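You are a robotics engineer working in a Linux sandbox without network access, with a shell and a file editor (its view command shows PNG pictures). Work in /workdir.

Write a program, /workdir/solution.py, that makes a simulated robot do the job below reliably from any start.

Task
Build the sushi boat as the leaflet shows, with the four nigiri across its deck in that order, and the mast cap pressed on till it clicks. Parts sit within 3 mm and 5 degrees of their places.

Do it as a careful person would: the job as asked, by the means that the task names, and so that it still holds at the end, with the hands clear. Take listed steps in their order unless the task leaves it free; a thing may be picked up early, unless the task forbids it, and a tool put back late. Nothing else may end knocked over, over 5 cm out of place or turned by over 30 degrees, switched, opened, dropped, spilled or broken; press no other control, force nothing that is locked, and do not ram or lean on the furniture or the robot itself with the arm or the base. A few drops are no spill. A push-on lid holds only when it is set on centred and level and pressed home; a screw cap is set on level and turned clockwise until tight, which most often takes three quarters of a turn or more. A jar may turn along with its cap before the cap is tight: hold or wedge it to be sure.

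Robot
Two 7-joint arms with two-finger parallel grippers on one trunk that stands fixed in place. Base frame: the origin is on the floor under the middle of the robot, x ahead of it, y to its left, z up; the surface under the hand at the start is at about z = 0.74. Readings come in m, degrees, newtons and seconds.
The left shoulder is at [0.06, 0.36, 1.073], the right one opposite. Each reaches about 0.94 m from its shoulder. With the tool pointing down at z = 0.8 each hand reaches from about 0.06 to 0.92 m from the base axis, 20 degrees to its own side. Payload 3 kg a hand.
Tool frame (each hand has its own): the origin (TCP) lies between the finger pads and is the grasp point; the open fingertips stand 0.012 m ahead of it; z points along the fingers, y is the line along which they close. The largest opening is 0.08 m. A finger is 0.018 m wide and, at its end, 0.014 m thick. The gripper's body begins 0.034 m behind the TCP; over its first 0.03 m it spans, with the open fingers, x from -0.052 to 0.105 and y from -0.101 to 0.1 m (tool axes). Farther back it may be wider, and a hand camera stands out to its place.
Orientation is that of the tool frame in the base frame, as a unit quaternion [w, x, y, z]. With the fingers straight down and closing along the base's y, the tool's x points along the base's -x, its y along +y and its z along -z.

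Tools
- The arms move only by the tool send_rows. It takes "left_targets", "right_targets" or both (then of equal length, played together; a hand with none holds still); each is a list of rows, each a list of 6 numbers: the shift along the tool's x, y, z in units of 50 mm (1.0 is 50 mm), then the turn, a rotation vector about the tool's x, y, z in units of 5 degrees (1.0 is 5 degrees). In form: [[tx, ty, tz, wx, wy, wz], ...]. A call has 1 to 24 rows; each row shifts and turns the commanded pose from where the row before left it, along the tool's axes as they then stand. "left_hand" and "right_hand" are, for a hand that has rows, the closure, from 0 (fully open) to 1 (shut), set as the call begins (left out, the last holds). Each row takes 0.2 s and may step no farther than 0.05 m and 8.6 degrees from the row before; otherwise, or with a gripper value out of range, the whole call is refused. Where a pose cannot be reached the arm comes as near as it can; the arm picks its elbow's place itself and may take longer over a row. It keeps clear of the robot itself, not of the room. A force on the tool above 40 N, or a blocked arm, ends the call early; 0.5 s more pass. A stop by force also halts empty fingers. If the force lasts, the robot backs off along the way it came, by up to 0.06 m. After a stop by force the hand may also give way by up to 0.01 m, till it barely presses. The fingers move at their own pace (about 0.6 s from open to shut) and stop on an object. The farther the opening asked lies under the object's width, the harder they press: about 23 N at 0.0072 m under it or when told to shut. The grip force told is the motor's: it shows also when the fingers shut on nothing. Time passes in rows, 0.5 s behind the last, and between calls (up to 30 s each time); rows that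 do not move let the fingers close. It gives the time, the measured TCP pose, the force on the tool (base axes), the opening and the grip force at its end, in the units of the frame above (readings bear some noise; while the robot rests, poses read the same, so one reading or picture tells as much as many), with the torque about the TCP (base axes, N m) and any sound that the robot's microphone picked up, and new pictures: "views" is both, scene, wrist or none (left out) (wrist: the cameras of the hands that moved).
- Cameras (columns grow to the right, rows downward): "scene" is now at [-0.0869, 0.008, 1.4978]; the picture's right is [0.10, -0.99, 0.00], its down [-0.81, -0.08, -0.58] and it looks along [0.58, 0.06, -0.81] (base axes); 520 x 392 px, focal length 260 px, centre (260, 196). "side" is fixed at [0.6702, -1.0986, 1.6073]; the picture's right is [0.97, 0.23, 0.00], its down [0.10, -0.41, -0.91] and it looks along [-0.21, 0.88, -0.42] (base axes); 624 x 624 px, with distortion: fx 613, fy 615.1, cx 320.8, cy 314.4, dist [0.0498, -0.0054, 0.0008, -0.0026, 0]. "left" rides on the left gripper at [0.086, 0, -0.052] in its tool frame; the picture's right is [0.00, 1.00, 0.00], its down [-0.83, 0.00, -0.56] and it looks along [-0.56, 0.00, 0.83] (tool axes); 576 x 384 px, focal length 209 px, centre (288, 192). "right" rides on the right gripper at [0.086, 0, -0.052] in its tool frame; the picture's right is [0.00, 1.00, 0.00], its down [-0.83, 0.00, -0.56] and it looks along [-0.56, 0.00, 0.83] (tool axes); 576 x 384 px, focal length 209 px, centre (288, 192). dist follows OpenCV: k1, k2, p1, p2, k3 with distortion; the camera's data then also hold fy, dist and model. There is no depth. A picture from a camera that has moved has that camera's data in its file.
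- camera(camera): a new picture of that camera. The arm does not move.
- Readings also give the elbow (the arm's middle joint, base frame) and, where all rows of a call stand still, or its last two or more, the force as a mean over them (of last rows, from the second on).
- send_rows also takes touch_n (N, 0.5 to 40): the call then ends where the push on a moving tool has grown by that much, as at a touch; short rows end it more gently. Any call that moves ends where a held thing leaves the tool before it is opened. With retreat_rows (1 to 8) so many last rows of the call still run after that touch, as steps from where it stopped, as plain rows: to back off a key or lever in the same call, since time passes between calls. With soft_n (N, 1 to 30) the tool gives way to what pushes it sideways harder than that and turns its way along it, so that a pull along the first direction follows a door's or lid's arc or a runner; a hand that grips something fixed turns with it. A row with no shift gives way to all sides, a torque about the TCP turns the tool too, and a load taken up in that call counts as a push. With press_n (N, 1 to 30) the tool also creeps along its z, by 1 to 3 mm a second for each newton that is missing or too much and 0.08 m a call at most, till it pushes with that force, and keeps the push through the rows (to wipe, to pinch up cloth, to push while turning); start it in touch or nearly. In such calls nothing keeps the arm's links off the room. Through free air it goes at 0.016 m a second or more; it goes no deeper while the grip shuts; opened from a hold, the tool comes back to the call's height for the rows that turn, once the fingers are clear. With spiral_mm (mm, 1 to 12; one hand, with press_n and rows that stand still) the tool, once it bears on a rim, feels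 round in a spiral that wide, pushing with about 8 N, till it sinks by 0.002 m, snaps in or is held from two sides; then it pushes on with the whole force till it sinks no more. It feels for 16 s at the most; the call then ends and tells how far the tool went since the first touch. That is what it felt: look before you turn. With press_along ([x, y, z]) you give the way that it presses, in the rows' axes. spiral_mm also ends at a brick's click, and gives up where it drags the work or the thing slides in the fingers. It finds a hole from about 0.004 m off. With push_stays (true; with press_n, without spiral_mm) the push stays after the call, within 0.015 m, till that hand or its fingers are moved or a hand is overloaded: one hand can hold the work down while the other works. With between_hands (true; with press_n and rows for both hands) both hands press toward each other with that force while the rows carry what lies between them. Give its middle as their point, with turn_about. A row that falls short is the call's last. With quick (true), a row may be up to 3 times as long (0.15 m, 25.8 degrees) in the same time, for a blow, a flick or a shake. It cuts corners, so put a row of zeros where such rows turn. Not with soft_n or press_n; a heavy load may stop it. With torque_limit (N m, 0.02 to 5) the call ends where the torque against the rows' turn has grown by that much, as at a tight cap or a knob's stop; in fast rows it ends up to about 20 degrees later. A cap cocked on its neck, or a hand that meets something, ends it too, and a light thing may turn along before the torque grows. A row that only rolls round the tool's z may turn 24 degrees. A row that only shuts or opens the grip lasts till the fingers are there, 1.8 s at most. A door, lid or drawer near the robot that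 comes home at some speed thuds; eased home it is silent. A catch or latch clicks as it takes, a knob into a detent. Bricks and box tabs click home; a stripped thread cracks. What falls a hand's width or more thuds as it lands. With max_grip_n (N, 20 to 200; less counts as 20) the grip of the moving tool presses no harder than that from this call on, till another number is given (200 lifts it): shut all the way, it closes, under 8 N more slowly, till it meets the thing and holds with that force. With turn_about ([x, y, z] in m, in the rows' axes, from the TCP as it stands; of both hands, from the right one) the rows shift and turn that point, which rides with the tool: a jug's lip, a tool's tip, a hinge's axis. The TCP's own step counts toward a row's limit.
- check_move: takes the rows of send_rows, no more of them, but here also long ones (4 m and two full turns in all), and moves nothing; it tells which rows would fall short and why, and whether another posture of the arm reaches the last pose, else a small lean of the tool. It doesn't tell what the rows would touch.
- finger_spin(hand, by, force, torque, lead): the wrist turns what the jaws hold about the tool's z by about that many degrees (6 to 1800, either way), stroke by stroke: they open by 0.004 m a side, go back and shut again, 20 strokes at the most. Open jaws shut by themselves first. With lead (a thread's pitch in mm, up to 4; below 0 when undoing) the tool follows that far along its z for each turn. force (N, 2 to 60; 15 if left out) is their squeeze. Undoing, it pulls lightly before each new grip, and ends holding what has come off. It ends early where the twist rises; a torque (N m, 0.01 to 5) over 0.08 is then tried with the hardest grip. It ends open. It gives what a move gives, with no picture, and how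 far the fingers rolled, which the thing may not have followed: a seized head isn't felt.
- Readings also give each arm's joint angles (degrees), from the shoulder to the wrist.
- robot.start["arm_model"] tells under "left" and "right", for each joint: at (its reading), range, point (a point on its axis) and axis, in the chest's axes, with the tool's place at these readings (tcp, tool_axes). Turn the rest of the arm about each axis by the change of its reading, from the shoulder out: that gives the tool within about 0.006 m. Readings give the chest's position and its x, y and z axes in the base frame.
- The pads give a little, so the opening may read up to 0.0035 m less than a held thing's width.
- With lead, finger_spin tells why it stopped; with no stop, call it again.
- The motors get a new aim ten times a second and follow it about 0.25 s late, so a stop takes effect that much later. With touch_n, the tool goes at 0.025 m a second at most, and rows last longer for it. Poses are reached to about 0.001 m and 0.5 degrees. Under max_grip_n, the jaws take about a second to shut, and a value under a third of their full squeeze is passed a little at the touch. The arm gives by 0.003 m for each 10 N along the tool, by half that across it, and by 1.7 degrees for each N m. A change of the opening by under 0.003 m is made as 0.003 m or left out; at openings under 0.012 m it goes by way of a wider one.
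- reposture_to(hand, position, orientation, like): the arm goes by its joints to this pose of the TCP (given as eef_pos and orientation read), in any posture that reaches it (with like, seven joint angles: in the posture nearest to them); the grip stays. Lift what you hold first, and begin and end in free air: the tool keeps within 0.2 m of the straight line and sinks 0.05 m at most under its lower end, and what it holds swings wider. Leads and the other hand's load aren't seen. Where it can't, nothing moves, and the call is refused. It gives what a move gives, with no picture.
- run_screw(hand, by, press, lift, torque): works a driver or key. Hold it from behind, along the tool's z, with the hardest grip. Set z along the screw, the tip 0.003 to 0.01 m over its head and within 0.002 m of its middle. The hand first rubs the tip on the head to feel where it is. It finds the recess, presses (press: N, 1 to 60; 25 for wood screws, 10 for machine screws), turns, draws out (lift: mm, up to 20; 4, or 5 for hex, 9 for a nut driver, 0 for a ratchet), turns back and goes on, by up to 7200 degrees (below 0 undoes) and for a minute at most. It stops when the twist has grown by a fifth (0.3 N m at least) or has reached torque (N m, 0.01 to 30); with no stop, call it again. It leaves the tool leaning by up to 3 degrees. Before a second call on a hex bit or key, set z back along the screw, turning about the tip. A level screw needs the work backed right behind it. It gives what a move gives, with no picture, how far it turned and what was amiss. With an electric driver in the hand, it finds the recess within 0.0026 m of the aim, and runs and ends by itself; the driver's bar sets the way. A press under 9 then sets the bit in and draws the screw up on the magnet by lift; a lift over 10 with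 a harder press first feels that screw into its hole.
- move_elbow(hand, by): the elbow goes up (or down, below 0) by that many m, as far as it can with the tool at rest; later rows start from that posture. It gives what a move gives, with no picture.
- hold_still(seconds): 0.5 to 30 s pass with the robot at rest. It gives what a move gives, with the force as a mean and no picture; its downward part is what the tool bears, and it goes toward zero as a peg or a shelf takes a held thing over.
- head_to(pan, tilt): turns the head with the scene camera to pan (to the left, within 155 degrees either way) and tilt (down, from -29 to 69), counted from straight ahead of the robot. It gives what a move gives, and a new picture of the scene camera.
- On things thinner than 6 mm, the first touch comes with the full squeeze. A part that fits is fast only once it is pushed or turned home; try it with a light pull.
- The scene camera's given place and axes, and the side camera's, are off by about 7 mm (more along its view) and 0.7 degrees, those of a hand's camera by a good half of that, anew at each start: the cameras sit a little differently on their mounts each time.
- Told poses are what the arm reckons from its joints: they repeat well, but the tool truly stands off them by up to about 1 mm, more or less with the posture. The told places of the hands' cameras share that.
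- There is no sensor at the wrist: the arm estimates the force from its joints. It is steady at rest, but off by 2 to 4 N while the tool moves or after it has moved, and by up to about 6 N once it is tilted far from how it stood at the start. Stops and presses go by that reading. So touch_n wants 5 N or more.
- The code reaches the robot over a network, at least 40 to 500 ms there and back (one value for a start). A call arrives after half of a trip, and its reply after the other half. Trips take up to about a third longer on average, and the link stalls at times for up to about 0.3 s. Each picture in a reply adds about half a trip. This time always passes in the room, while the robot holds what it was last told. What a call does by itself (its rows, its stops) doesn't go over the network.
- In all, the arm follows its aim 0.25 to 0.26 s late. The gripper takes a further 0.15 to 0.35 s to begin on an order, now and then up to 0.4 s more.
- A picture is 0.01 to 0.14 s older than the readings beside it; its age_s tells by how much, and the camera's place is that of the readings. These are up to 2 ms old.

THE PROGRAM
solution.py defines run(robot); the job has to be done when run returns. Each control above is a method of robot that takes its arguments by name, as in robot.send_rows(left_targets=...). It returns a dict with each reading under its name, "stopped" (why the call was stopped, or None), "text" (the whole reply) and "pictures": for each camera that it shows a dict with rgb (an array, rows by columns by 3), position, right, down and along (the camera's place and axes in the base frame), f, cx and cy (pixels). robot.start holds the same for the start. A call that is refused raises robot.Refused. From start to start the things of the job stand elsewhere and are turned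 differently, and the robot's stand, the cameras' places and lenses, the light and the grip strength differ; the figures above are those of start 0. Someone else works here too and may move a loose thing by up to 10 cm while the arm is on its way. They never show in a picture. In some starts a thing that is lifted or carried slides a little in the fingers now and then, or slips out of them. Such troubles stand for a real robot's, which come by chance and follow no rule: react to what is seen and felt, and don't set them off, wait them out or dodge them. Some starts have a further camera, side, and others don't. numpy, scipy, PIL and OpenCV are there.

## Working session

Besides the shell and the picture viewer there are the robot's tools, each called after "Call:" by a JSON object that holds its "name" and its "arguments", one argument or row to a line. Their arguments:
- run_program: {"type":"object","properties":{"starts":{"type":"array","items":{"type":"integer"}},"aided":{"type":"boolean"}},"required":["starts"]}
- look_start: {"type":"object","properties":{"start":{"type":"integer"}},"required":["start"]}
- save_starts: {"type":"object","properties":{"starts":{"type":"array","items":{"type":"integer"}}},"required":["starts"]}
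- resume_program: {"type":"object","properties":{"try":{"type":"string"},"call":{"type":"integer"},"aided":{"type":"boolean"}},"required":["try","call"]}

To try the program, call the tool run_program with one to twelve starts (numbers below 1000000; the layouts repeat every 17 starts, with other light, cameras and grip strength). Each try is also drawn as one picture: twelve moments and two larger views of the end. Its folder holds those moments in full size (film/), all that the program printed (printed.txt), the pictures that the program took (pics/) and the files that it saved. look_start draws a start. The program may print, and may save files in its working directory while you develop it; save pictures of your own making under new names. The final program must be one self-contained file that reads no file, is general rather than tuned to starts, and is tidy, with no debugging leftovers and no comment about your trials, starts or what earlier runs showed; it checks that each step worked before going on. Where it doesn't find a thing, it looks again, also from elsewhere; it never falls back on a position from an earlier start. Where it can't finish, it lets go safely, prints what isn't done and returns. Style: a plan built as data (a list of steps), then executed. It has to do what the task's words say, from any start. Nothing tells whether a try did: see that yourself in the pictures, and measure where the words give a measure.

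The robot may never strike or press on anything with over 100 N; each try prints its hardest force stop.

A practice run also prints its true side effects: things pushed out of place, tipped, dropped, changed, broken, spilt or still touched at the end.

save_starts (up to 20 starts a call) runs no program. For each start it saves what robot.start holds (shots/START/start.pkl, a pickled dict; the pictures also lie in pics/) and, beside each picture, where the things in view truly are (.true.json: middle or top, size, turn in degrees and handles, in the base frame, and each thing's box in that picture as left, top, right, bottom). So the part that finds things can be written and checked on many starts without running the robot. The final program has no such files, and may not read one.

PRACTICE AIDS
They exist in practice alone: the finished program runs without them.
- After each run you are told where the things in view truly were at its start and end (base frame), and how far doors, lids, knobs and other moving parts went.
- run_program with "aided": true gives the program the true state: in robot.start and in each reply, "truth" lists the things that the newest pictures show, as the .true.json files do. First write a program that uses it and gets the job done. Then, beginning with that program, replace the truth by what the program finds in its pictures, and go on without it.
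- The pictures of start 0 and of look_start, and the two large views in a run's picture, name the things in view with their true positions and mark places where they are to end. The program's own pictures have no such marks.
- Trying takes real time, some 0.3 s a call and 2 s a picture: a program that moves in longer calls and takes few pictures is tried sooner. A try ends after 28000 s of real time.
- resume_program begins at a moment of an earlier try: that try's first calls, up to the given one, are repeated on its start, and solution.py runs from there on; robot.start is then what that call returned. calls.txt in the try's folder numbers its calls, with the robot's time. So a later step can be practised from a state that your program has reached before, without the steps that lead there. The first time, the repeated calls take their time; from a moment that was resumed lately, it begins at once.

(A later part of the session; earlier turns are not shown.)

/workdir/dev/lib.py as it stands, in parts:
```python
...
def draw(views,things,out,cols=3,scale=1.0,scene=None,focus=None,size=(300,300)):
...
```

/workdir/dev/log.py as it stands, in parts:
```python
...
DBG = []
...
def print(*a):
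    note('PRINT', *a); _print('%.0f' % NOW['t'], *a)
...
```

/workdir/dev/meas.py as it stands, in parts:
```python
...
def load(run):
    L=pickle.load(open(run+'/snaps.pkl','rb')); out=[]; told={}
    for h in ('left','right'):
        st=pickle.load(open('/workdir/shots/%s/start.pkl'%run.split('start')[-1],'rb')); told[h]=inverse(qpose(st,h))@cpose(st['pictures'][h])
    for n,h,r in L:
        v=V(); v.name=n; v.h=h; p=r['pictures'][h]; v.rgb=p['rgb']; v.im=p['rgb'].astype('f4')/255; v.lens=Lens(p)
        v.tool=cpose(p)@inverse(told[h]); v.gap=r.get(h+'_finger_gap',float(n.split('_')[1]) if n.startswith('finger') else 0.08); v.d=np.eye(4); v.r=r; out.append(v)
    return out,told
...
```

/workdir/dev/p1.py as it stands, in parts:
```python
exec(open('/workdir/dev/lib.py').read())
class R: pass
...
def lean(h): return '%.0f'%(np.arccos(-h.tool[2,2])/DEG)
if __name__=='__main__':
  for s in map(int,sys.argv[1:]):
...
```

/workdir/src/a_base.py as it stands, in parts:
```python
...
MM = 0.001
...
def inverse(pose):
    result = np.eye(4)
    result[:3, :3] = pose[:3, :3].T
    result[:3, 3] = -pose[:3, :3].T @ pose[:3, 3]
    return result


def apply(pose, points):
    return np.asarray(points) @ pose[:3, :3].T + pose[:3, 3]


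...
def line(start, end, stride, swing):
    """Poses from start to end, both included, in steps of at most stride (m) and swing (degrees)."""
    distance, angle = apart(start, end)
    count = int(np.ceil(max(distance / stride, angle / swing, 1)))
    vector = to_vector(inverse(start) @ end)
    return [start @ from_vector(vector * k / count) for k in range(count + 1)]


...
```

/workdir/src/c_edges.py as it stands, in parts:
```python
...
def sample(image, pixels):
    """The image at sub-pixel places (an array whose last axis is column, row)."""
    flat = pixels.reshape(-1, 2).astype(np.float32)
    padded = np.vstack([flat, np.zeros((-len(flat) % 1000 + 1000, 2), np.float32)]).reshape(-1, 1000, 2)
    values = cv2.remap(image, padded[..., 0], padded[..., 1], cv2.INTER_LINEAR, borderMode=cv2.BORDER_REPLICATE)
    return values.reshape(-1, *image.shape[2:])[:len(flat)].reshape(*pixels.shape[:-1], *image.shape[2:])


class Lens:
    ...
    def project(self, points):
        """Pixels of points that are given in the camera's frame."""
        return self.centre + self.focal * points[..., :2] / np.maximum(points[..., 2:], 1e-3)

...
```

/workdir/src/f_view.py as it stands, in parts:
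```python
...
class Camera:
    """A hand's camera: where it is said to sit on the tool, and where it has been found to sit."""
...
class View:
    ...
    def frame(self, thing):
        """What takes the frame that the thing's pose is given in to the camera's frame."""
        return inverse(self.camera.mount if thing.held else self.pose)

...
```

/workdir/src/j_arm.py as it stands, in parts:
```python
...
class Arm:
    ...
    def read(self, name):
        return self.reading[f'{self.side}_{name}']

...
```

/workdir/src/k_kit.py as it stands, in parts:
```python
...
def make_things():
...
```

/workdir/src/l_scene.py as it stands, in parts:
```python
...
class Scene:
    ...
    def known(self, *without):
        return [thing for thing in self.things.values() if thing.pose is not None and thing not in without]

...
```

Call:
{"name": "run_program", "arguments": {
  "starts": [3],
  "aided": true
}}

```text
start 3: the program ran to its end; ended at 222 s after 112 calls; force stops 0; side effects: sb deck is still touched; picture: runs/015_start3/film.png
truly, at the start (base frame, m): boat hull middle [0.573, 0.102, 0.782], turned -87.0 degrees; bamboo deck middle [0.415, 0.094, 0.754], turned -93.0 degrees; boat cabin middle [0.535, 0.434, 0.763], turned 68.0 degrees; cabin roof middle [0.566, 0.584, 0.756], turned 101.0 degrees; boat railing middle [0.334, -0.179, 0.752], turned -95.0 degrees; boat railing middle [0.443, -0.124, 0.752], turned -102.0 degrees; boat mast middle [0.525, -0.235, 0.834], turned -90.0 degrees; boat sail middle [0.61, -0.197, 0.809], turned -90.0 degrees; tuna nigiri middle [0.416, 0.559, 0.753], turned -83.0 degrees; omelette nigiri middle [0.639, 0.437, 0.753], turned -18.0 degrees; prawn nigiri middle [0.376, 0.362, 0.765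], turned -20.0 degrees; mackerel nigiri middle [0.64, 0.512, 0.753], turned 120.0 degrees; mast cap middle [0.705, -0.161, 0.749], turned 54.0 degrees; sushi slate middle [0.388, 0.406, 0.746], turned -94.0 degrees
truly, at the end (base frame, m): boat hull middle [0.573, 0.102, 0.782], turned -86.0 degrees; bamboo deck middle [0.381, 0.4, 1.067], turned 90.0 degrees; boat cabin middle [0.535, 0.434, 0.763], turned 68.0 degrees; cabin roof middle [0.566, 0.584, 0.756], turned 101.0 degrees; boat railing middle [0.334, -0.179, 0.752], turned -95.0 degrees; boat railing middle [0.443, -0.124, 0.752], turned -102.0 degrees; boat mast middle [0.525, -0.235, 0.834], turned -90.0 degrees; boat sail middle [0.61, -0.197, 0.809], turned -90.0 degrees; tuna nigiri middle [0.416, 0.559, 0.753], turned -83.0 degrees; omelette nigiri middle [0.639, 0.437, 0.753], turned -18.0 degrees; prawn nigiri middle [0.376, 0.362, 0.765], turned -20.0 degrees; mackerel nigiri middle [0.64, 0.512, 0.753], turned 120.0 degrees; mast cap middle [0.705, -0.161, 0.749], turned 54.0 degrees; sushi slate middle [0.388, 0.406, 0.746], turned -94.0 degrees
169 Setback: the deck did not go home
202 Setback: the deck did not go home
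205 Setback: found no place to set the deck down
208 Setback: found no place to set the deck down
210 Setback: found no place to set the deck down
213 Setback: found no place to set the deck down
215 Setback: found no place to set the deck down
218 Setback: found no place to set the deck down
218 Stopped: found no place to set the deck down. Not done: build in deck, build in railing, build in other railing, build in cabin, build in roof, build in tuna, build in omelette, build in prawn, build in mackerel, build in mast, build in sail, build in cap, press home cap
cpu 48 s, 29 pictures
```

```bash
cd /workdir && cut -c1-170 runs/015_start3/log.txt | head -70; cat > dev/rv.py <<'EOF'
"""show recorded fits: rv.py RUN rec... ; draws the result on the views"""
exec(open('/workdir/dev/lib.py').read()); DBG=[]
def load_run(n):
    R=pickle.load(open(glob.glob(f'/workdir/runs/{int(n):03d}_*/rec.pkl')[0],'rb')); cams={}
    for h,(nom,m) in R['cams'].items():
        cams[h]=Camera(Lens(dict(f=208.9,cx=288,cy=192,rgb=np.zeros((384,576,3)))),nom); cams[h].mount=m
    R['view']=lambda k:View(cams[R['views'][k]['side']],cv2.imdecode(R['views'][k]['jpg'],1),R['views'][k]['tool'],R['views'][k]['opening'])
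    return R
K=make_things()
def restore(R,i):
    r=R['rec'][i]; S=Scene(); S.things=K
    for n,(p,h) in r['state'].items(): S[n].pose,S[n].held=p,h
    return r,S,[R['view'](k) for k in r['views']]
if __name__=='__main__':
    R=load_run(sys.argv[1]); ims=[]
    for a in sys.argv[2:]:
        if a[0]=='v':
            im=np.ascontiguousarray(R['view'](int(a[1:])).rgb[::-1,::-1,::-1]); ims.append(cv2.resize(im,None,fx=1.35,fy=1.35)); continue
        r,S,V=restore(R,int(a.rstrip('+'))); t=S[r['name']]
        if r['result'][0] is not None: t.pose=r['result'][0]
        for v in (V if a[-1]=='+' else V[-1:]):
            im=draw([v],[t] if t.pose is not None else [],None,1,1.35,S.known()); cv2.putText(im,a+' '+t.name,(30,20),0,.6,(0,255,255),2); ims.append(im)
    while len(ims)%2: ims.append(ims[0]*0)
    cv2.imwrite('/workdir/v/d.png',np.vstack([np.hstack(ims[i:i+2]) for i in range(0,len(ims),2)]))
EOF
```

```text
  72.0  #0 spot hull 14 views ratio1.03 sup0.59 moved0 err[0.6 -3.4 -1.4] yaw0.8 tilt0/0
  72.0  #1 spot leaflet 14 views ratio0.84 sup0.85 moved0 
  72.0  #2 spot slate 14 views ratio0.91 sup0.71 moved0 err[0.5 -1.3 -1.2] yaw-0.2 tilt0/0
  72.0  #3 spot deck 14 views ratio1.07 sup0.82 moved0 err[0.5 -1.7 -0.6] yaw0.3 tilt0/0
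  72.0  #4 spot railing 14 views ratio0.95 sup0.77 moved0 err[0.3 -1.6 0.2] yaw-0.3 tilt0/0
  72.0  #5 spot other railing 14 views ratio0.91 sup0.73 moved0 err[0.8 -1.3 0.3] yaw0.3 tilt0/0
  72.0  #6 spot roof 14 views ratio0.78 sup0.66 moved0 err[1.0 -1.5 0.3] yaw-0.4 tilt0/0
  72.0  #7 spot cabin 14 views ratio1.04 sup0.72 moved0 err[0.5 -0.8 -0.1] yaw-0.4 tilt0/0
  72.0  #8 spot tuna 14 views ratio1.04 sup0.70 moved0 err[0.9 -1.7 0.7] yaw-0.1 tilt4/0
  72.0  #9 spot omelette 14 views ratio0.80 sup0.68 moved0 err[0.9 -1.2 0.4] yaw-0.7 tilt0/0
  72.0  #10 spot prawn 14 views ratio0.65 sup0.71 moved0 err[1.2 -1.6 0.4] yaw0.6 tilt0/0
  72.0  #11 spot mackerel 14 views ratio1.06 sup0.66 moved0 err[0.8 -2.0 0.5] yaw-0.4 tilt0/0
  72.0  #12 spot sail 14 views ratio0.33 sup0.44 moved0 err[0.4 -0.9 -0.0] yaw-0.5 tilt0/0
  72.0  #13 spot cap 14 views ratio0.82 sup0.33 moved0 err[-0.0 -1.3 0.4] yaw-38.4 tilt85/85
  72.0 APPROACH deck left cost0.0 w8 open26 lean0 [100.3 0.0 26.0] call 39
 118.8  #14 spot deck 2 views ratio1.04 sup0.90 moved1 err[0.4 -1.3 -0.6] yaw0.3 tilt0/0
 118.8 GRASP deck
 135.8  #15 refit deck held sup0.86  [2.2 -0.7 0.1 -0.3 -3.1 -0.0] err[4.3 -1.0 -1.2] yaw0.3 tilt3/0
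 135.8   gap7.8 force26.0
 135.8 INSERT deck call 57
 143.7  #16 refit deck held sup0.88  [-5.4 -0.3 0.4 -0.0 2.6 0.2] err[-0.6 -0.8 -1.7] yaw0.3 tilt3/3
 143.7  #17 refit hull  sup0.86  [-0.2 0.0 0.0 0.1 0.0 0.0] err[0.2 -0.4 0.0] yaw0.5 tilt0/0
 149.7  #18 refit deck held sup0.88  [-6.7 -0.2 -0.4 0.2 8.4 0.1] err[-4.6 -0.3 -1.5] yaw-0.5 tilt9/1
 149.7  #19 refit hull  sup0.85  [0.0 0.0 -0.2 0.0 -0.0 -0.0] err[0.2 -0.3 -0.1] yaw0.5 tilt0/0
 156.2  #20 refit deck held sup0.86  [-2.5 -0.2 2.2 0.0 -1.7 -0.3] err[-9.3 -0.4 -1.9] yaw-0.2 tilt2/4
 156.2  #21 refit hull  sup0.82  [0.0 -0.0 -0.2 0.0 0.0 0.0] err[0.2 -0.4 -0.1] yaw0.5 tilt0/0
 164.4   stop: stopped in row 6 (left hand): the force on the tool changed  heard None F [2.7 -0.1 0.0]
 164.4  #22 refit deck held sup0.87  [-1.4 -0.1 0.9 -0.4 -1.4 -0.2] err[-10.7 -1.0 -3.2] yaw-0.2 tilt1/1
 166.9   stop: stopped in row 5 (left hand): the force on the tool changed  heard None F [2.7 0.3 1.4]
 166.9  #23 refit deck held sup0.85  [-1.2 0.2 0.8 -0.4 -2.0 -0.3] err[-13.4 -1.7 -4.2] yaw0.2 tilt3/0
 169.4 PRINT Setback: the deck did not go home
 169.4 RECOVER
 171.8 INSERT deck call 83
 181.0  #24 refit deck held sup0.93  [2.8 0.3 -3.5 0.5 6.0 0.4] err[8.9 -1.0 -1.9] yaw-0.2 tilt6/3
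 181.0  #25 refit hull  sup0.84  [0.6 -0.0 -0.7 0.2 -0.2 0.1] err[0.9 -0.4 -0.6] yaw-0.4 tilt0/0
 187.2  #26 refit deck held sup0.89  [0.0 -0.0 -0.1 -0.1 -0.0 -0.1] err[9.1 -0.5 -0.8] yaw-0.2 tilt1/4
 187.2  #27 refit hull  sup0.78  [-0.1 -0.0 -0.5 0.2 -0.0 -0.0] err[0.8 -0.4 -0.4] yaw-0.5 tilt0/0
 189.4  #28 refit deck held sup0.91  [0.2 0.0 -0.1 0.1 0.1 0.0] err[8.9 -0.8 -0.4] yaw-0.3 tilt0/3
 189.4  #29 refit hull  sup0.77  [0.1 0.0 -0.5 0.2 -0.0 0.1] err[0.9 -0.4 -0.4] yaw-0.4 tilt0/0
 197.5   stop: stopped in row 6 (left hand): the force on the tool changed  heard None F [0.4 0.1 0.2]
 197.5  #30 refit deck held sup0.86  [-1.7 -0.1 1.7 -0.2 1.6 -0.2] err[10.9 -0.6 -1.6] yaw0.6 tilt2/0
 200.0   stop: stopped in row 5 (left hand): the force on the tool changed  heard None F [0.4 0.3 0.1]
 200.0  #31 refit deck held sup0.85  [0.6 0.1 -0.7 0.2 2.1 0.2] err[9.7 -0.2 -1.6] yaw0.5 tilt3/1
 202.5 PRINT Setback: the deck did not go home
 202.5 RECOVER
 205.0 INSERT deck call 105
 205.0 PARK deck
 205.0 PRINT Setback: found no place to set the deck down
 205.0 RECOVER
 207.6 INSERT deck call 106
 207.6 PARK deck
 207.6 PRINT Setback: found no place to set the deck down
 207.6 RECOVER
 210.2 INSERT deck call 107
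 210.2 PARK deck
 210.2 PRINT Setback: found no place to set the deck down
 210.2 RECOVER
 212.8 INSERT deck call 108
 212.8 PARK deck
 212.8 PRINT Setback: found no place to set the deck down
 212.8 RECOVER
 215.3 INSERT deck call 109
 215.3 PARK deck
 215.3 PRINT Setback: found no place to set the deck down
 215.3 RECOVER
 217.9 INSERT deck call 110
 217.9 PARK deck
 217.9 PRINT Setback: found no place to set the deck down
 217.9 PRINT Stopped: found no place to set the deck down. Not done: build in deck, build in railing, build in other railing, build in cabin, build in roof, build in tuna
```

```bash
cd /workdir && python dev/rv.py 15 15 16 18 20
```

```text
(no output)
```

View /workdir/v/d.png

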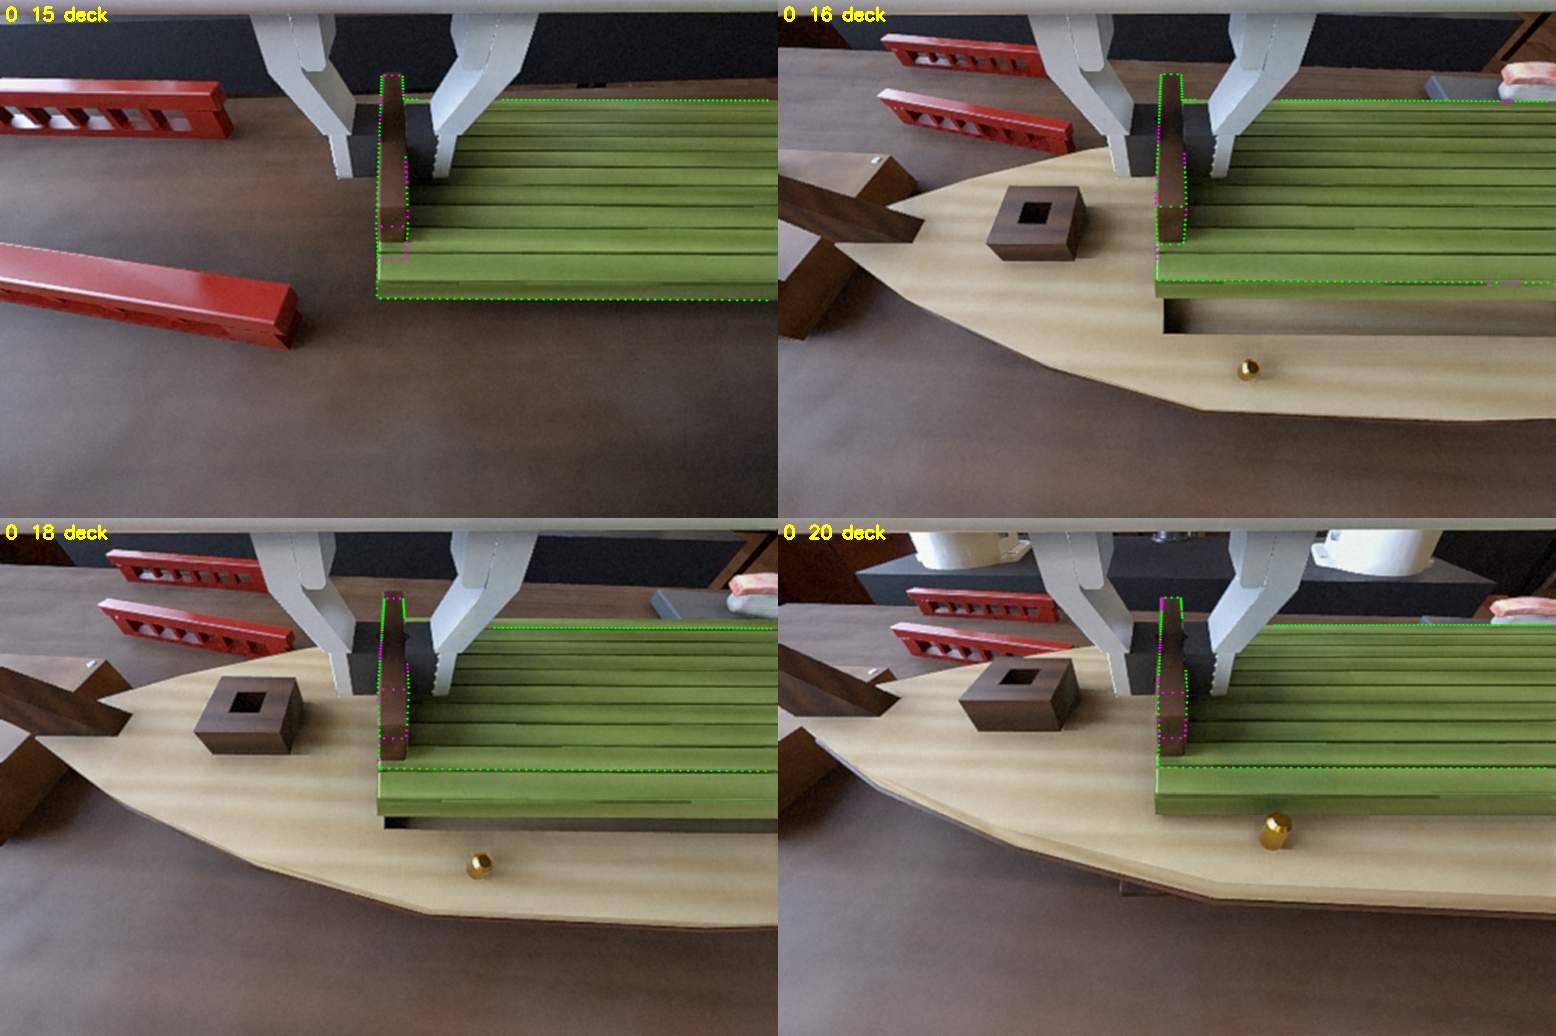

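```bash
cd /workdir && cat > /tmp/m.py <<'EOF'
exec(open('/workdir/dev/rv.py').read().split("if __name__")[0])
R=load_run(15); r,S,V=restore(R,15); t=S['deck']; P0=t.pose; ims=[]
for i in (15,16):
    v=R['view'](R['rec'][i]['views'][0]); P=v.frame(t)@P0; eye=inverse(P)[:3,3]; print(eye/MM)
    X,Z=np.meshgrid(np.arange(40,115,0.1),np.arange(20,-8,-0.1))
    im=np.ascontiguousarray((sample(v.image,v.lens.project(apply(P,np.stack([X,X*0+47.2*np.sign(eye[1]),Z],-1)*MM)))[...,::-1]**0.7*255).astype('u1'))
    for z in range(-4,20,4): y=(20-z)*10; cv2.line(im,(500,y),(750,y),(0,0,255),1); cv2.putText(im,str(z),(700,y-2),0,.4,(0,255,255),1)
    ims.append(im)
v=R['view'](R['rec'][16]['views'][0]); im=draw([v],[t],None,1,2.6,[])[:560,375:1125]
cv2.imwrite('v/d.png',np.hstack([np.vstack(ims),im]))
EOF
python /tmp/m.py
```

```text
[99.75 82.21 78.86]
[99.75 82.21 78.86]
```

View /workdir/v/d.png

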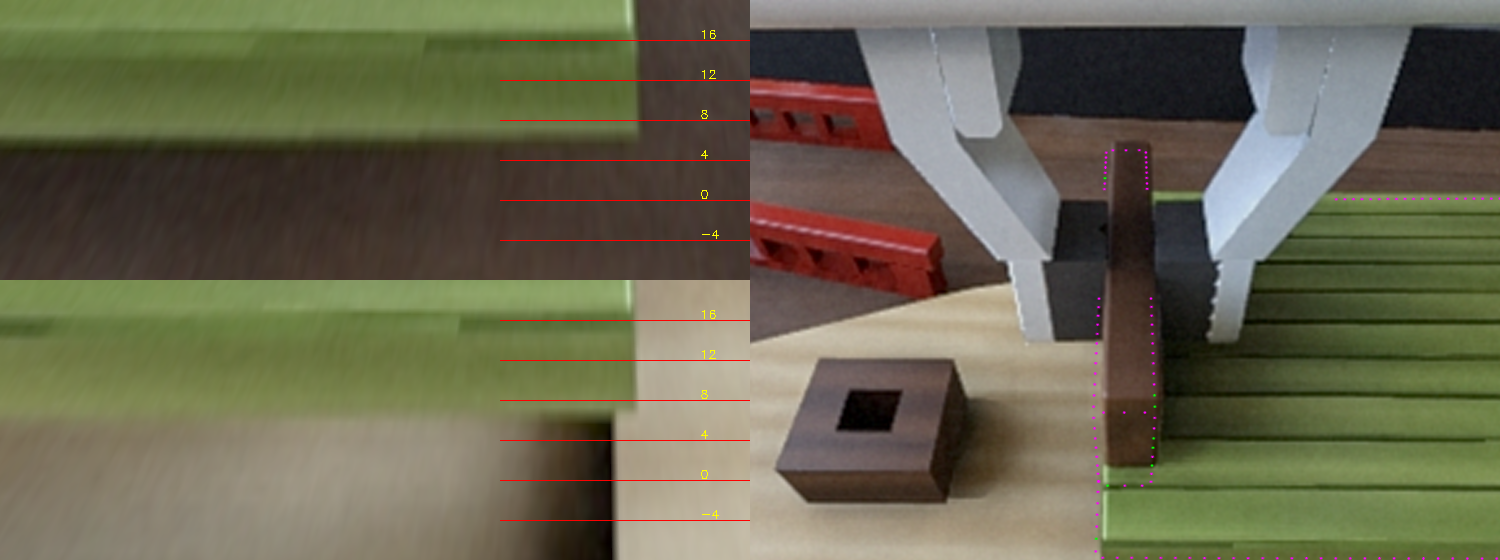

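```bash
cd /workdir; wc -l src/*.py dev/*.py; cat src/a_base.py src/b_shape.py
```

```text
    97 src/a_base.py
   172 src/b_shape.py
    70 src/c_edges.py
    46 src/c_hues.py
    83 src/d_chain.py
   111 src/e_parts.py
   100 src/f_view.py
   105 src/g_fit.py
   170 src/h_find.py
   185 src/j_arm.py
    72 src/k_kit.py
    54 src/l_scene.py
    99 src/m_plan.py
   367 src/n_job.py
     7 dev/cal.py
    13 dev/e1.py
    46 dev/e2.py
    38 dev/e3.py
    31 dev/e4.py
    31 dev/e5.py
    38 dev/e6.py
    26 dev/e7.py
    17 dev/e8.py
    11 dev/e9.py
    32 dev/lib.py
   107 dev/log.py
    38 dev/m_hull.py
    12 dev/m_mast.py
    16 dev/m_nig.py
    75 dev/m_parts.py
    93 dev/meas.py
     8 dev/mont.py
    16 dev/ortho.py
    24 dev/p1.py
    17 dev/p2.py
    44 dev/pal.py
    24 dev/rv.py
     8 dev/sharp.py
    13 dev/sheet.py
    14 dev/sv.py
    21 dev/t1.py
    18 dev/t2.py
    15 dev/t3.py
    32 dev/t4.py
    24 dev/t5.py
    35 dev/t6.py
    12 dev/t7.py
    37 dev/t8.py
    15 dev/t9.py
    19 dev/top.py
    24 dev/truthfit.py
    51 dev/xlib.py
    51 dev/xlib2.py
  2884 total
"""Builds the sushi boat with two arms, guided by the cameras on the hands.

Each part is a small solid model. Colour proposes where a part may lie, and fitting the model's edges
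to the pictures gives its pose. Grips and paths are chosen by trying them against all the models.
"""
import itertools
from collections.abc import Callable
from dataclasses import dataclass, replace
from functools import cached_property, lru_cache
from operator import attrgetter, itemgetter

import cv2
import numpy as np
from scipy.ndimage import gaussian_filter1d
from scipy.spatial import ConvexHull, cKDTree
from scipy.spatial.transform import Rotation

MM = 0.001
DEG = np.pi / 180
TABLE = 0.74
UP = np.array([0.0, 0.0, 1.0])


class Setback(Exception):
    """A step cannot go on as planned."""


# ---------------------------------------------------------------- poses (4 x 4 matrices)

def shift(x=0.0, y=0.0, z=0.0):
    pose = np.eye(4)
    pose[:3, 3] = x, y, z
    return pose


def turn(axis, degrees):
    pose = np.eye(4)
    pose[:3, :3] = Rotation.from_euler(axis, degrees, degrees=True).as_matrix()
    return pose


def from_axes(position, axes):
    pose = shift(*position)
    pose[:3, :3] = Rotation.from_matrix(np.array(axes).T).as_matrix()
    return pose


def from_vector(vector):
    """The pose given by a shift and a rotation vector."""
    pose = shift(*vector[:3])
    pose[:3, :3] = Rotation.from_rotvec(vector[3:]).as_matrix()
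    return pose


def to_vector(pose):
    return np.r_[pose[:3, 3], Rotation.from_matrix(pose[:3, :3]).as_rotvec()]


def inverse(pose):
    result = np.eye(4)
    result[:3, :3] = pose[:3, :3].T
    result[:3, 3] = -pose[:3, :3].T @ pose[:3, 3]
    return result


def apply(pose, points):
    return np.asarray(points) @ pose[:3, :3].T + pose[:3, 3]


def apart(first, second):
    """Distance (m) and angle (degrees) between two poses."""
    vector = to_vector(inverse(first) @ second)
    return np.linalg.norm(vector[:3]), np.linalg.norm(vector[3:]) / DEG


def line(start, end, stride, swing):
    """Poses from start to end, both included, in steps of at most stride (m) and swing (degrees)."""
    distance, angle = apart(start, end)
    count = int(np.ceil(max(distance / stride, angle / swing, 1)))
    vector = to_vector(inverse(start) @ end)
    return [start @ from_vector(vector * k / count) for k in range(count + 1)]


def raised(pose, height):
    return shift(z=height) @ pose


def tilt_of(pose):
    return np.arccos(np.clip(pose[2, 2], -1, 1)) / DEG


def unit(vectors):
    vectors = np.asarray(vectors, float)
    return vectors / np.maximum(np.linalg.norm(vectors, axis=-1, keepdims=True), 1e-12)


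POINT_DOWN = turn('y', 180)


# ---------------------------------------------------------------- shapes (unions of convex solids, sizes in mm)

class Solid:
    """A convex solid. A smooth one shows only its outline, one that isn't drawn shows no edges at all."""

    def __init__(self, corners, colour=None, smooth=False, drawn=True):
        self.corners = np.array(corners, float) * MM
        self.colour, self.smooth, self.drawn = colour, smooth, drawn
        self.hull = ConvexHull(self.corners)
        first = np.unique(np.round(self.hull.equations * [1, 1, 1, 100], 4), axis=0, return_index=True)[1]
        self.planes = self.hull.equations[first]
        self.middle = (self.corners.min(axis=0) + self.corners.max(axis=0)) / 2
        self.radius = np.linalg.norm(self.corners - self.middle, axis=1).max()

    def edges(self):
        """The ends of each edge and the normals of the faces on its two sides."""
        normals = self.hull.equations[:, :3]
        for face, neighbours in enumerate(self.hull.neighbors):
            for k, other in enumerate(neighbours):
                if self.drawn and other > face and normals[face] @ normals[other] < 0.9995:
                    yield *self.corners[np.delete(self.hull.simplices[face], k)], normals[face], normals[other]

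    def surface(self, spacing):
        """Points all over the faces, each followed by its normal."""
        rows = []
        for triangle, plane in zip(self.corners[self.hull.simplices], self.hull.equations):
            count = int(np.linalg.norm(triangle - np.roll(triangle, 1, axis=0), axis=1).max() / spacing * 1.5) + 1
            i, j = np.nonzero(np.add.outer(np.arange(count + 1), np.arange(count + 1)) <= count)
            points = np.c_[i, j, count - i - j] / count @ triangle
            rows.append(np.c_[points, np.tile(plane[:3], (len(points), 1))])
        rows = np.vstack(rows)
        return rows[np.unique(np.round(rows * np.repeat([1 / spacing, 1], 3)), axis=0, return_index=True)[1]]

    def hides(self, points, eye):
        """Which of the lines from the points to the eye pass through the solid."""
        hidden = np.zeros(len(points), bool)
        near = passes_near(points, eye, self.middle, self.radius)
        if near.any():
            start = points[near] @ self.planes[:, :3].T + self.planes[:, 3] + 0.05 * MM
            end = self.planes[:, :3] @ eye + self.planes[:, 3]
            crossing = start / np.where(np.abs(start - end) < 1e-12, 1e-12, start - end)
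            enter = np.where(start > end, crossing, 0).max(axis=1, initial=0)
            leave = np.where(start <= end, crossing, 1).min(axis=1, initial=1)
            hidden[near] = (enter < leave) & ~((start > 0) & (end > 0)).any(axis=1)
        return hidden


def passes_near(points, eye, middle, radius):
    offset = middle - eye
    return offset @ offset - (unit(points - eye) @ offset) ** 2 < radius ** 2


def ring(half_x, half_y, z, x=0.0, y=0.0):
    return [(x + i * half_x, y + j * half_y, z) for i, j in ((1, 1), (-1, 1), (-1, -1), (1, -1))]


def block(half_x, half_y, bottom, top, x=0.0, y=0.0):
    return ring(half_x, half_y, bottom, x, y) + ring(half_x, half_y, top, x, y)


def prism(outline, *heights):
    return [(x, y, z) for x, y in outline for z in heights]


def lathe(profile, x=0.0, y=0.0):
    angles = np.arange(16) * np.pi / 8
    return [(x + r * np.cos(a), y + r * np.sin(a), z) for r, z in profile for a in angles]


def mirrored(half):
    return half + [(x, -y) for x, y in half[::-1]]


def loop(points):
    return list(zip(points, points[1:] + points[:1]))


class Edges:
    """Points along the edges of a shape, with their directions."""

    def __init__(self, shape):
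        edges = [(*edge, solid.smooth) for solid in shape.solids for edge in solid.edges()]
        edges += [(np.array(start) * MM, np.array(end) * MM, UP, UP, False) for start, end in shape.lines]
        rows = []
        for number, (start, end, left, right, smooth) in enumerate(edges):
            count = max(1, int(np.linalg.norm(end - start) / (shape.spacing / 2)))
            for fraction in (np.arange(count) + 0.5) / count:
                rows.append([*(start + fraction * (end - start)), *unit(end - start), *left, *right,
                             smooth and left @ right > 0.6, left is right, number])
        rows = np.array(rows)
        rows = rows[(rows[:, 13] > 0) | self.exposed(shape, rows[:, :3], rows[:, 3:6], rows[:, 6:9])]
        self.points, self.tangents, self.left, self.right = (rows[:, k:k + 3] for k in (0, 3, 6, 9))
        self.rounded, self.painted, self.numbers = rows[:, 12] > 0, rows[:, 13] > 0, rows[:, 14]

    @staticmethod
    def exposed(shape, points, tangents, normals):
        """False where an edge of one solid is buried in another or flush with it."""
        angles = (np.arange(48)[:, None] + 0.5) * np.pi / 24
        circle = normals[:, None] * np.cos(angles) + np.cross(tangents, normals)[:, None] * np.sin(angles)
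        filled = (shape.depth(points[:, None] + 0.2 * MM * circle) < 1e-9).sum(axis=1)
        return (filled != 24) & (filled < 44)

    def facing(self, eye):
        """Which of the points can show as an edge from the eye."""
        rays = eye - self.points
        left, right = (self.left * rays).sum(axis=1) > 0, (self.right * rays).sum(axis=1) > 0
        return np.where(self.rounded, left != right, left | right | self.painted)


class Skin:
    """Points on the surface of a shape, with their normals and colours."""

    def __init__(self, shape):
        parts = [solid.surface(shape.spacing) for solid in shape.solids]
        rows = np.vstack(parts)
        colours = np.repeat([solid.colour or '' for solid in shape.solids], [len(part) for part in parts])
        outside = shape.depth(rows[:, :3] + 0.3 * MM * rows[:, 3:]) > 0
        self.points, self.normals, self.colours = rows[outside, :3], rows[outside, 3:], colours[outside]


class Shape:
    def __init__(self, solids, lines=(), spacing=3.0):
        self.solids, self.lines, self.spacing = solids, lines, spacing * MM
        self.corners = np.vstack([solid.corners for solid in solids])
        self.low, self.high = self.corners.min(axis=0), self.corners.max(axis=0)
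        self.middle = (self.low + self.high) / 2
        self.radius = np.linalg.norm(self.corners - self.middle, axis=1).max()
        self.planes = np.vstack([solid.planes for solid in solids])
        self.starts = np.cumsum([0] + [len(solid.planes) for solid in solids[:-1]])

    @cached_property
    def edges(self):
        return Edges(self)

    @cached_property
    def skin(self):
        return Skin(self)

    @cached_property
    def probes(self):
        """Indices of a few hundred points of the skin whose colours stand out from the table."""
        index = np.flatnonzero(~np.isin(self.skin.colours, ['', 'walnut', 'cloth']))
        return np.random.default_rng(0).permutation(index)[:240]

    def depth(self, points):
        """How far points are outside the shape (a lower bound), negative inside."""
        heights = points @ self.planes[:, :3].T + self.planes[:, 3]
        return np.maximum.reduceat(heights, self.starts, axis=-1).min(axis=-1)

    def contains(self, points, margin):
        inside = ((points > self.low - margin) & (points < self.high + margin)).all(axis=-1)
        batches = np.array_split(points[inside], inside.sum() // 5000 + 1)
        inside[inside] = np.concatenate([self.depth(batch) < margin for batch in batches])
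        return inside

    def hides(self, points, eye):
        hidden = np.zeros(len(points), bool)
        near = passes_near(points, eye, self.middle, self.radius)
        if near.any():
            hidden[near] = np.any([solid.hides(points[near], eye) for solid in self.solids], axis=0)
        return hidden

    def lowest(self, pose):
        return apply(pose, self.corners)[:, 2].min()

    def clearance(self, pose, obstacles, limit=0.03):
        """The distance, up to the limit, from the shape at this pose to the table and to a cloud of points."""
        local = apply(inverse(pose), obstacles)
        near = local[((local > self.low - limit) & (local < self.high + limit)).all(axis=1)]
        return min(self.depth(near).min() if len(near) else limit, self.lowest(pose) - TABLE + MM, limit)
```

```bash
cd /workdir; cat src/e_parts.py src/f_view.py
```

```text
# ---------------------------------------------------------------- the models

HULL_TOP = 52
SOCKET, PEG, PIN_X, PIN_Y = 160, -148, 75, 61.6


def hull_shape():
    """The origin is the middle of the recess, level with the top; x points to the bow."""
    side = [(-180, 50), (-140, 64.2), (-90, 73.2), (0, 76.3), (90, 73.2), (150, 58.3), (210, 34.4), (260, 5.3)]
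    flank = [(-105, 48), (-105, 70.5), *side[2:5], (105, 69.5), (105, 48)]
    slabs = [mirrored(side[:2] + flank[1:2]), mirrored(flank[5:6] + side[5:]), flank, [(x, -y) for x, y in flank]]
    solids = [Solid(prism(slab, -12, 0), 'pine', drawn=False) for slab in slabs]
    solids += [Solid(prism(mirrored(side), -14, -12), 'pine', drawn=False),
               Solid(prism(mirrored(side), -HULL_TOP, -14), 'walnut', drawn=False),
               Solid(block(10, 10, 0, 8, PEG) + ring(8, 8, 10, PEG), 'pine'),
               Solid(block(16, 16, 0, 14, SOCKET), 'walnut'),
               Solid([(x, y, z) for x, z in ((216, 0), (247, 0), (272, 28), (258, 35)) for y in (-6, 6)], drawn=False)]
    solids += [Solid(lathe([(2.9, 0), (2.9, 8.8), (1.9, 10)], x, y), smooth=True)
               for x in (-PIN_X, PIN_X) for y in (-PIN_Y, PIN_Y)]
    lines = (loop(prism(mirrored(side), 0)) + loop(ring(105, 48, 0)) + loop(ring(105, 48, -12))
             + loop(ring(6.2, 6.2, 14, SOCKET)))
    return Shape(solids, lines, spacing=5)


def deck_shape():
    solids = [Solid(block(104.3, 47.2, 0, 12), 'green', drawn=False)]
    solids += [Solid(block(3.9, 35, 12, 28, x), 'walnut') for x in (-100.3, 100.3)]
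    return Shape(solids, loop(ring(104.3, 47.2, 12)), spacing=4)


def railing_shape():
    return Shape([Solid(block(87, 6, 17, 25), 'red'), Solid(block(83.8, 6, 0, 17), 'red')], spacing=4)


def cabin_shape():
    return Shape([Solid(block(22, 22, 0, 38), 'pine'), Solid(block(8, 8, 38, 44) + ring(6, 6, 46), 'pine')])


def roof_shape():
    return Shape([Solid(block(27, 27, 0, 10) + ring(4, 4, 26), 'blue'),
                  Solid(lathe([(3.2, 26), (3.2, 28), (0.5, 33)]), 'brass', smooth=True)])


def nigiri_shape(colour):
    """An arch of topping along y on a rounded block of rice."""
    top = [(29.8 * u, 25.5 - 6.3 * u * u) for u in np.linspace(-1, 1, 7)]
    under = [(29.8 * u, 19.2 - 5.7 * u * u) for u in np.linspace(-1, 1, 7)]
    solids = [Solid([(x, y, z) for x in (-13.2, 13.2) for y, z in top[k:k + 2] + under[k:k + 2]], colour, drawn=False)
              for k in range(6)]
    solids.append(Solid(ring(8.5, 21, 0) + block(11, 21, 2.5, 20) + block(8.5, 23.4, 2.5, 20), 'rice', smooth=True))
    if colour == 'omelette':
        solids.append(Solid(block(13.5, 5, 18, 26) + ring(11.3, 5, 2), 'walnut', drawn=False))
    lines = [edge for x in (-13.2, 13.2) for edge in loop([(x, y, z) for y, z in top + under[::-1]])]
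    lines += [((-13.2, y, z), (13.2, y, z)) for y, z in (top[0], top[-1], under[0], under[-1])]
    return Shape(solids, lines)


def mast_shape():
    return Shape([Solid(ring(4, 4, 0) + block(6, 6, 2.5, 75), 'walnut'), Solid(block(8.9, 8.9, 75, 80), 'walnut'),
                  Solid(block(4, 4, 80, 167) + ring(3, 3, 171), 'walnut'),
                  Solid(lathe([(3.05, 171), (3.05, 179.7), (1.75, 181)]), 'brass', smooth=True)])


def sail_shape():
    solids = [Solid(block(46, 7, z, z + 8.3), 'walnut') for z in (0, 77.7)]
    solids += [Solid(block(42, 6.8, 8.3, 21), 'blue'), Solid(block(42, 6.8, 21, 77.7), 'cloth')]
    solids += [Solid(block(8, 0.2, 54.5, 70.5, 27 * side, 6.8 * side), 'red', drawn=False) for side in (-1, 1)]
    return Shape(solids, loop(ring(4.4, 4.4, 86)))


def cap_shape():
    knob = [(7.5, 11), (9.2, 14), (9.4, 17), (8.2, 20), (5.1, 23.5), (0.5, 27)]
    return Shape([Solid(lathe([(8, 0), (8, 11)]), 'brass', smooth=True), Solid(lathe(knob), 'brass', smooth=True)],
                 spacing=2)


def stand_shape():
    return Shape([Solid(block(50.5, 62, 0, 26), 'oak'), Solid(block(4, 4, 26, 50, -8, 45), drawn=False)], spacing=5)


def slate_shape():
    return Shape([Solid(block(115, 45, 0, 12), 'slate')], spacing=5)


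def leaflet_shape():
    """A board that leans back along y, with its prop behind it."""
    face = [(-210, -96.5, 2), (210, -96.5, 2), (210, 96.5, 267), (-210, 96.5, 267)]
    back = [(x, y + 2, z - 2) for x, y, z in face]
    prop = back + [(x, 98.5, 0) for x in (-210, 210)]
    return Shape([Solid(face + back, 'paper', drawn=False), Solid(prop, drawn=False)], loop(face), spacing=10)


@lru_cache(maxsize=None)
def hand_shape(opening, margin, whole=True):
    """The gripper in its tool frame, grown by the margin except at the pads and the fingertips."""
    solids = [Solid(ring(19 + margin, 101 + margin, margin - 34) + ring(25 + margin, 103 + margin, -104)
                    + ring(32 + margin, 25, -90))]
    if whole:
        camera = [(94 + margin, margin - 50), (106 + margin, -68), (88, -84), (30, -102), (30, margin - 87)]
        solids += [Solid([(x, side * (12 + margin), z) for x, z in camera for side in (-1, 1)]),
                   Solid(block(11 + margin, 16 + margin, -80, margin - 44, x=-41)),
                   Solid(block(44 + margin, 67 + margin, -140, -104, y=23)),
                   Solid(block(44 + margin, 44 + margin, -190, -104))]
    sections = [[(9, 0, 13.2, 12.3), (9, 0, 14.7, -7)], [(10, 6, 14.7, -7), (11, 6, 22.6, -19), (11, 3, 26, -34)]]
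    for side, section in itertools.product((-1, 1), sections):
        solids.append(Solid([(i * (half + margin / 2), side * (opening / 2 + y), z)
                             for half, inner, outer, z in section for i in (-1, 1)
                             for y in (inner, outer + margin / 2)]))
    return Shape(solids)


# ---------------------------------------------------------------- pictures

@dataclass(eq=False)
class Thing:
    """Its pose is in the base frame or, while it is held, in the frame of the tool."""
    name: str
    shape: Shape
    pose: np.ndarray = None
    held: bool = False
    folds: int = 1      # it is the same after so many equal turns about z
    rests: tuple = ()   # the ways it can lie; none for a thing that is never tilted
    grips: tuple = ()
    soft: bool = False
    sharpness: float = 0.33  # the least share of its edges that show in a picture

    @property
    def middle(self):
        return apply(self.pose, self.shape.middle)

    @property
    def pivot(self):
        return np.zeros(3) if self.held else self.middle

    @cached_property
    def spins(self):
        return np.array([turn('z', 360 * k / self.folds) for k in range(self.folds)])

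    def at(self, pose):
        return replace(self, pose=pose)


class Camera:
    """A hand's camera: where it is said to sit on the tool, and where it has been found to sit."""

    def __init__(self, lens, nominal):
        self.lens, self.nominal, self.mount = lens, nominal, nominal

    def viewpoint(self, target, distance, bearing, elevation):
        """The tool's pose that makes the camera look at the target from this direction (degrees)."""
        tool = turn('z', bearing) @ turn('y', elevation - 56) @ POINT_DOWN
        camera = tool @ self.mount
        return shift(*(target - distance * camera[:3, 2] - camera[:3, 3])) @ tool


class View:
    def __init__(self, camera, rgb, tool, opening):
        self.camera, self.lens, self.rgb, self.tool = camera, camera.lens, rgb, tool
        self.image = rgb.astype(np.float32) / 255
        self.hand = Thing('hand', hand_shape(round(opening / MM) - 1, 3, whole=False), shift(z=MM), held=True)

    @property
    def pose(self):
        return self.tool @ self.camera.mount

    def frame(self, thing):
        """What takes the frame that the thing's pose is given in to the camera's frame."""
        return inverse(self.camera.mount if thing.held else self.pose)

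    def unhidden(self, points, others):
        """Which of these points in the camera's frame are in the picture, with nothing before them."""
        seen = self.lens.covers(points)
        for other in [self.hand, *others]:
            back = inverse(self.frame(other) @ other.pose)
            seen[seen] = ~other.shape.hides(apply(back, points[seen]), back[:3, 3])
        return seen

    def edges_of(self, thing, scene):
        """Indices of the thing's edge points that show here."""
        pose, edges = self.frame(thing) @ thing.pose, thing.shape.edges
        index = np.flatnonzero(edges.facing(inverse(pose)[:3, 3]))
        others = [other for other in scene if other.name != thing.name]
        return index[self.unhidden(apply(pose, edges.points[index]), [thing, *others])]

    def outline(self, thing, solid):
        """The pixels that a solid of a thing covers, as a polygon."""
        corners = apply(self.frame(thing) @ thing.pose, solid.corners)
        ahead, behind = corners[corners[:, 2] > 0.01], corners[corners[:, 2] <= 0.01]
        cuts = [a + (b - a) * (a[2] - 0.01) / (a[2] - b[2]) for a in ahead for b in behind]
        pixels = self.lens.project(np.vstack([ahead, *cuts])) if len(ahead) else [(-9, -9)]
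        return cv2.convexHull(np.round(pixels).astype(np.int32))

    def evidence(self, materials, scene):
        """How far each pixel speaks for each material; known things account for the pixels that they cover."""
        coarse = self.rgb.astype(np.int32) // 4
        codes = (coarse[..., 0] * 64 + coarse[..., 1]) * 64 + coarse[..., 2]
        maps = np.array([odds(material, 'table')[codes] for material in materials])
        covers = {}
        for thing in [self.hand, *scene]:
            for solid in thing.shape.solids:
                cover = covers.setdefault(solid.colour, np.zeros(codes.shape, np.uint8))
                cv2.fillConvexPoly(cover, self.outline(thing, solid), 1)
        for colour, cover in covers.items():
            inside = np.nonzero(cv2.dilate(cover, np.ones((3, 3), np.uint8)))
            for material, layer in zip(materials, maps):
                beyond = 2 * odds(material, colour)[codes[inside]] - 1 if colour else 0
                layer[inside] = np.maximum(np.minimum(layer[inside], beyond), -1 if colour == 'slate' else 0)
        maps[:, [0, -1]] = maps[:, :, [0, -1]] = 0
        return maps
```

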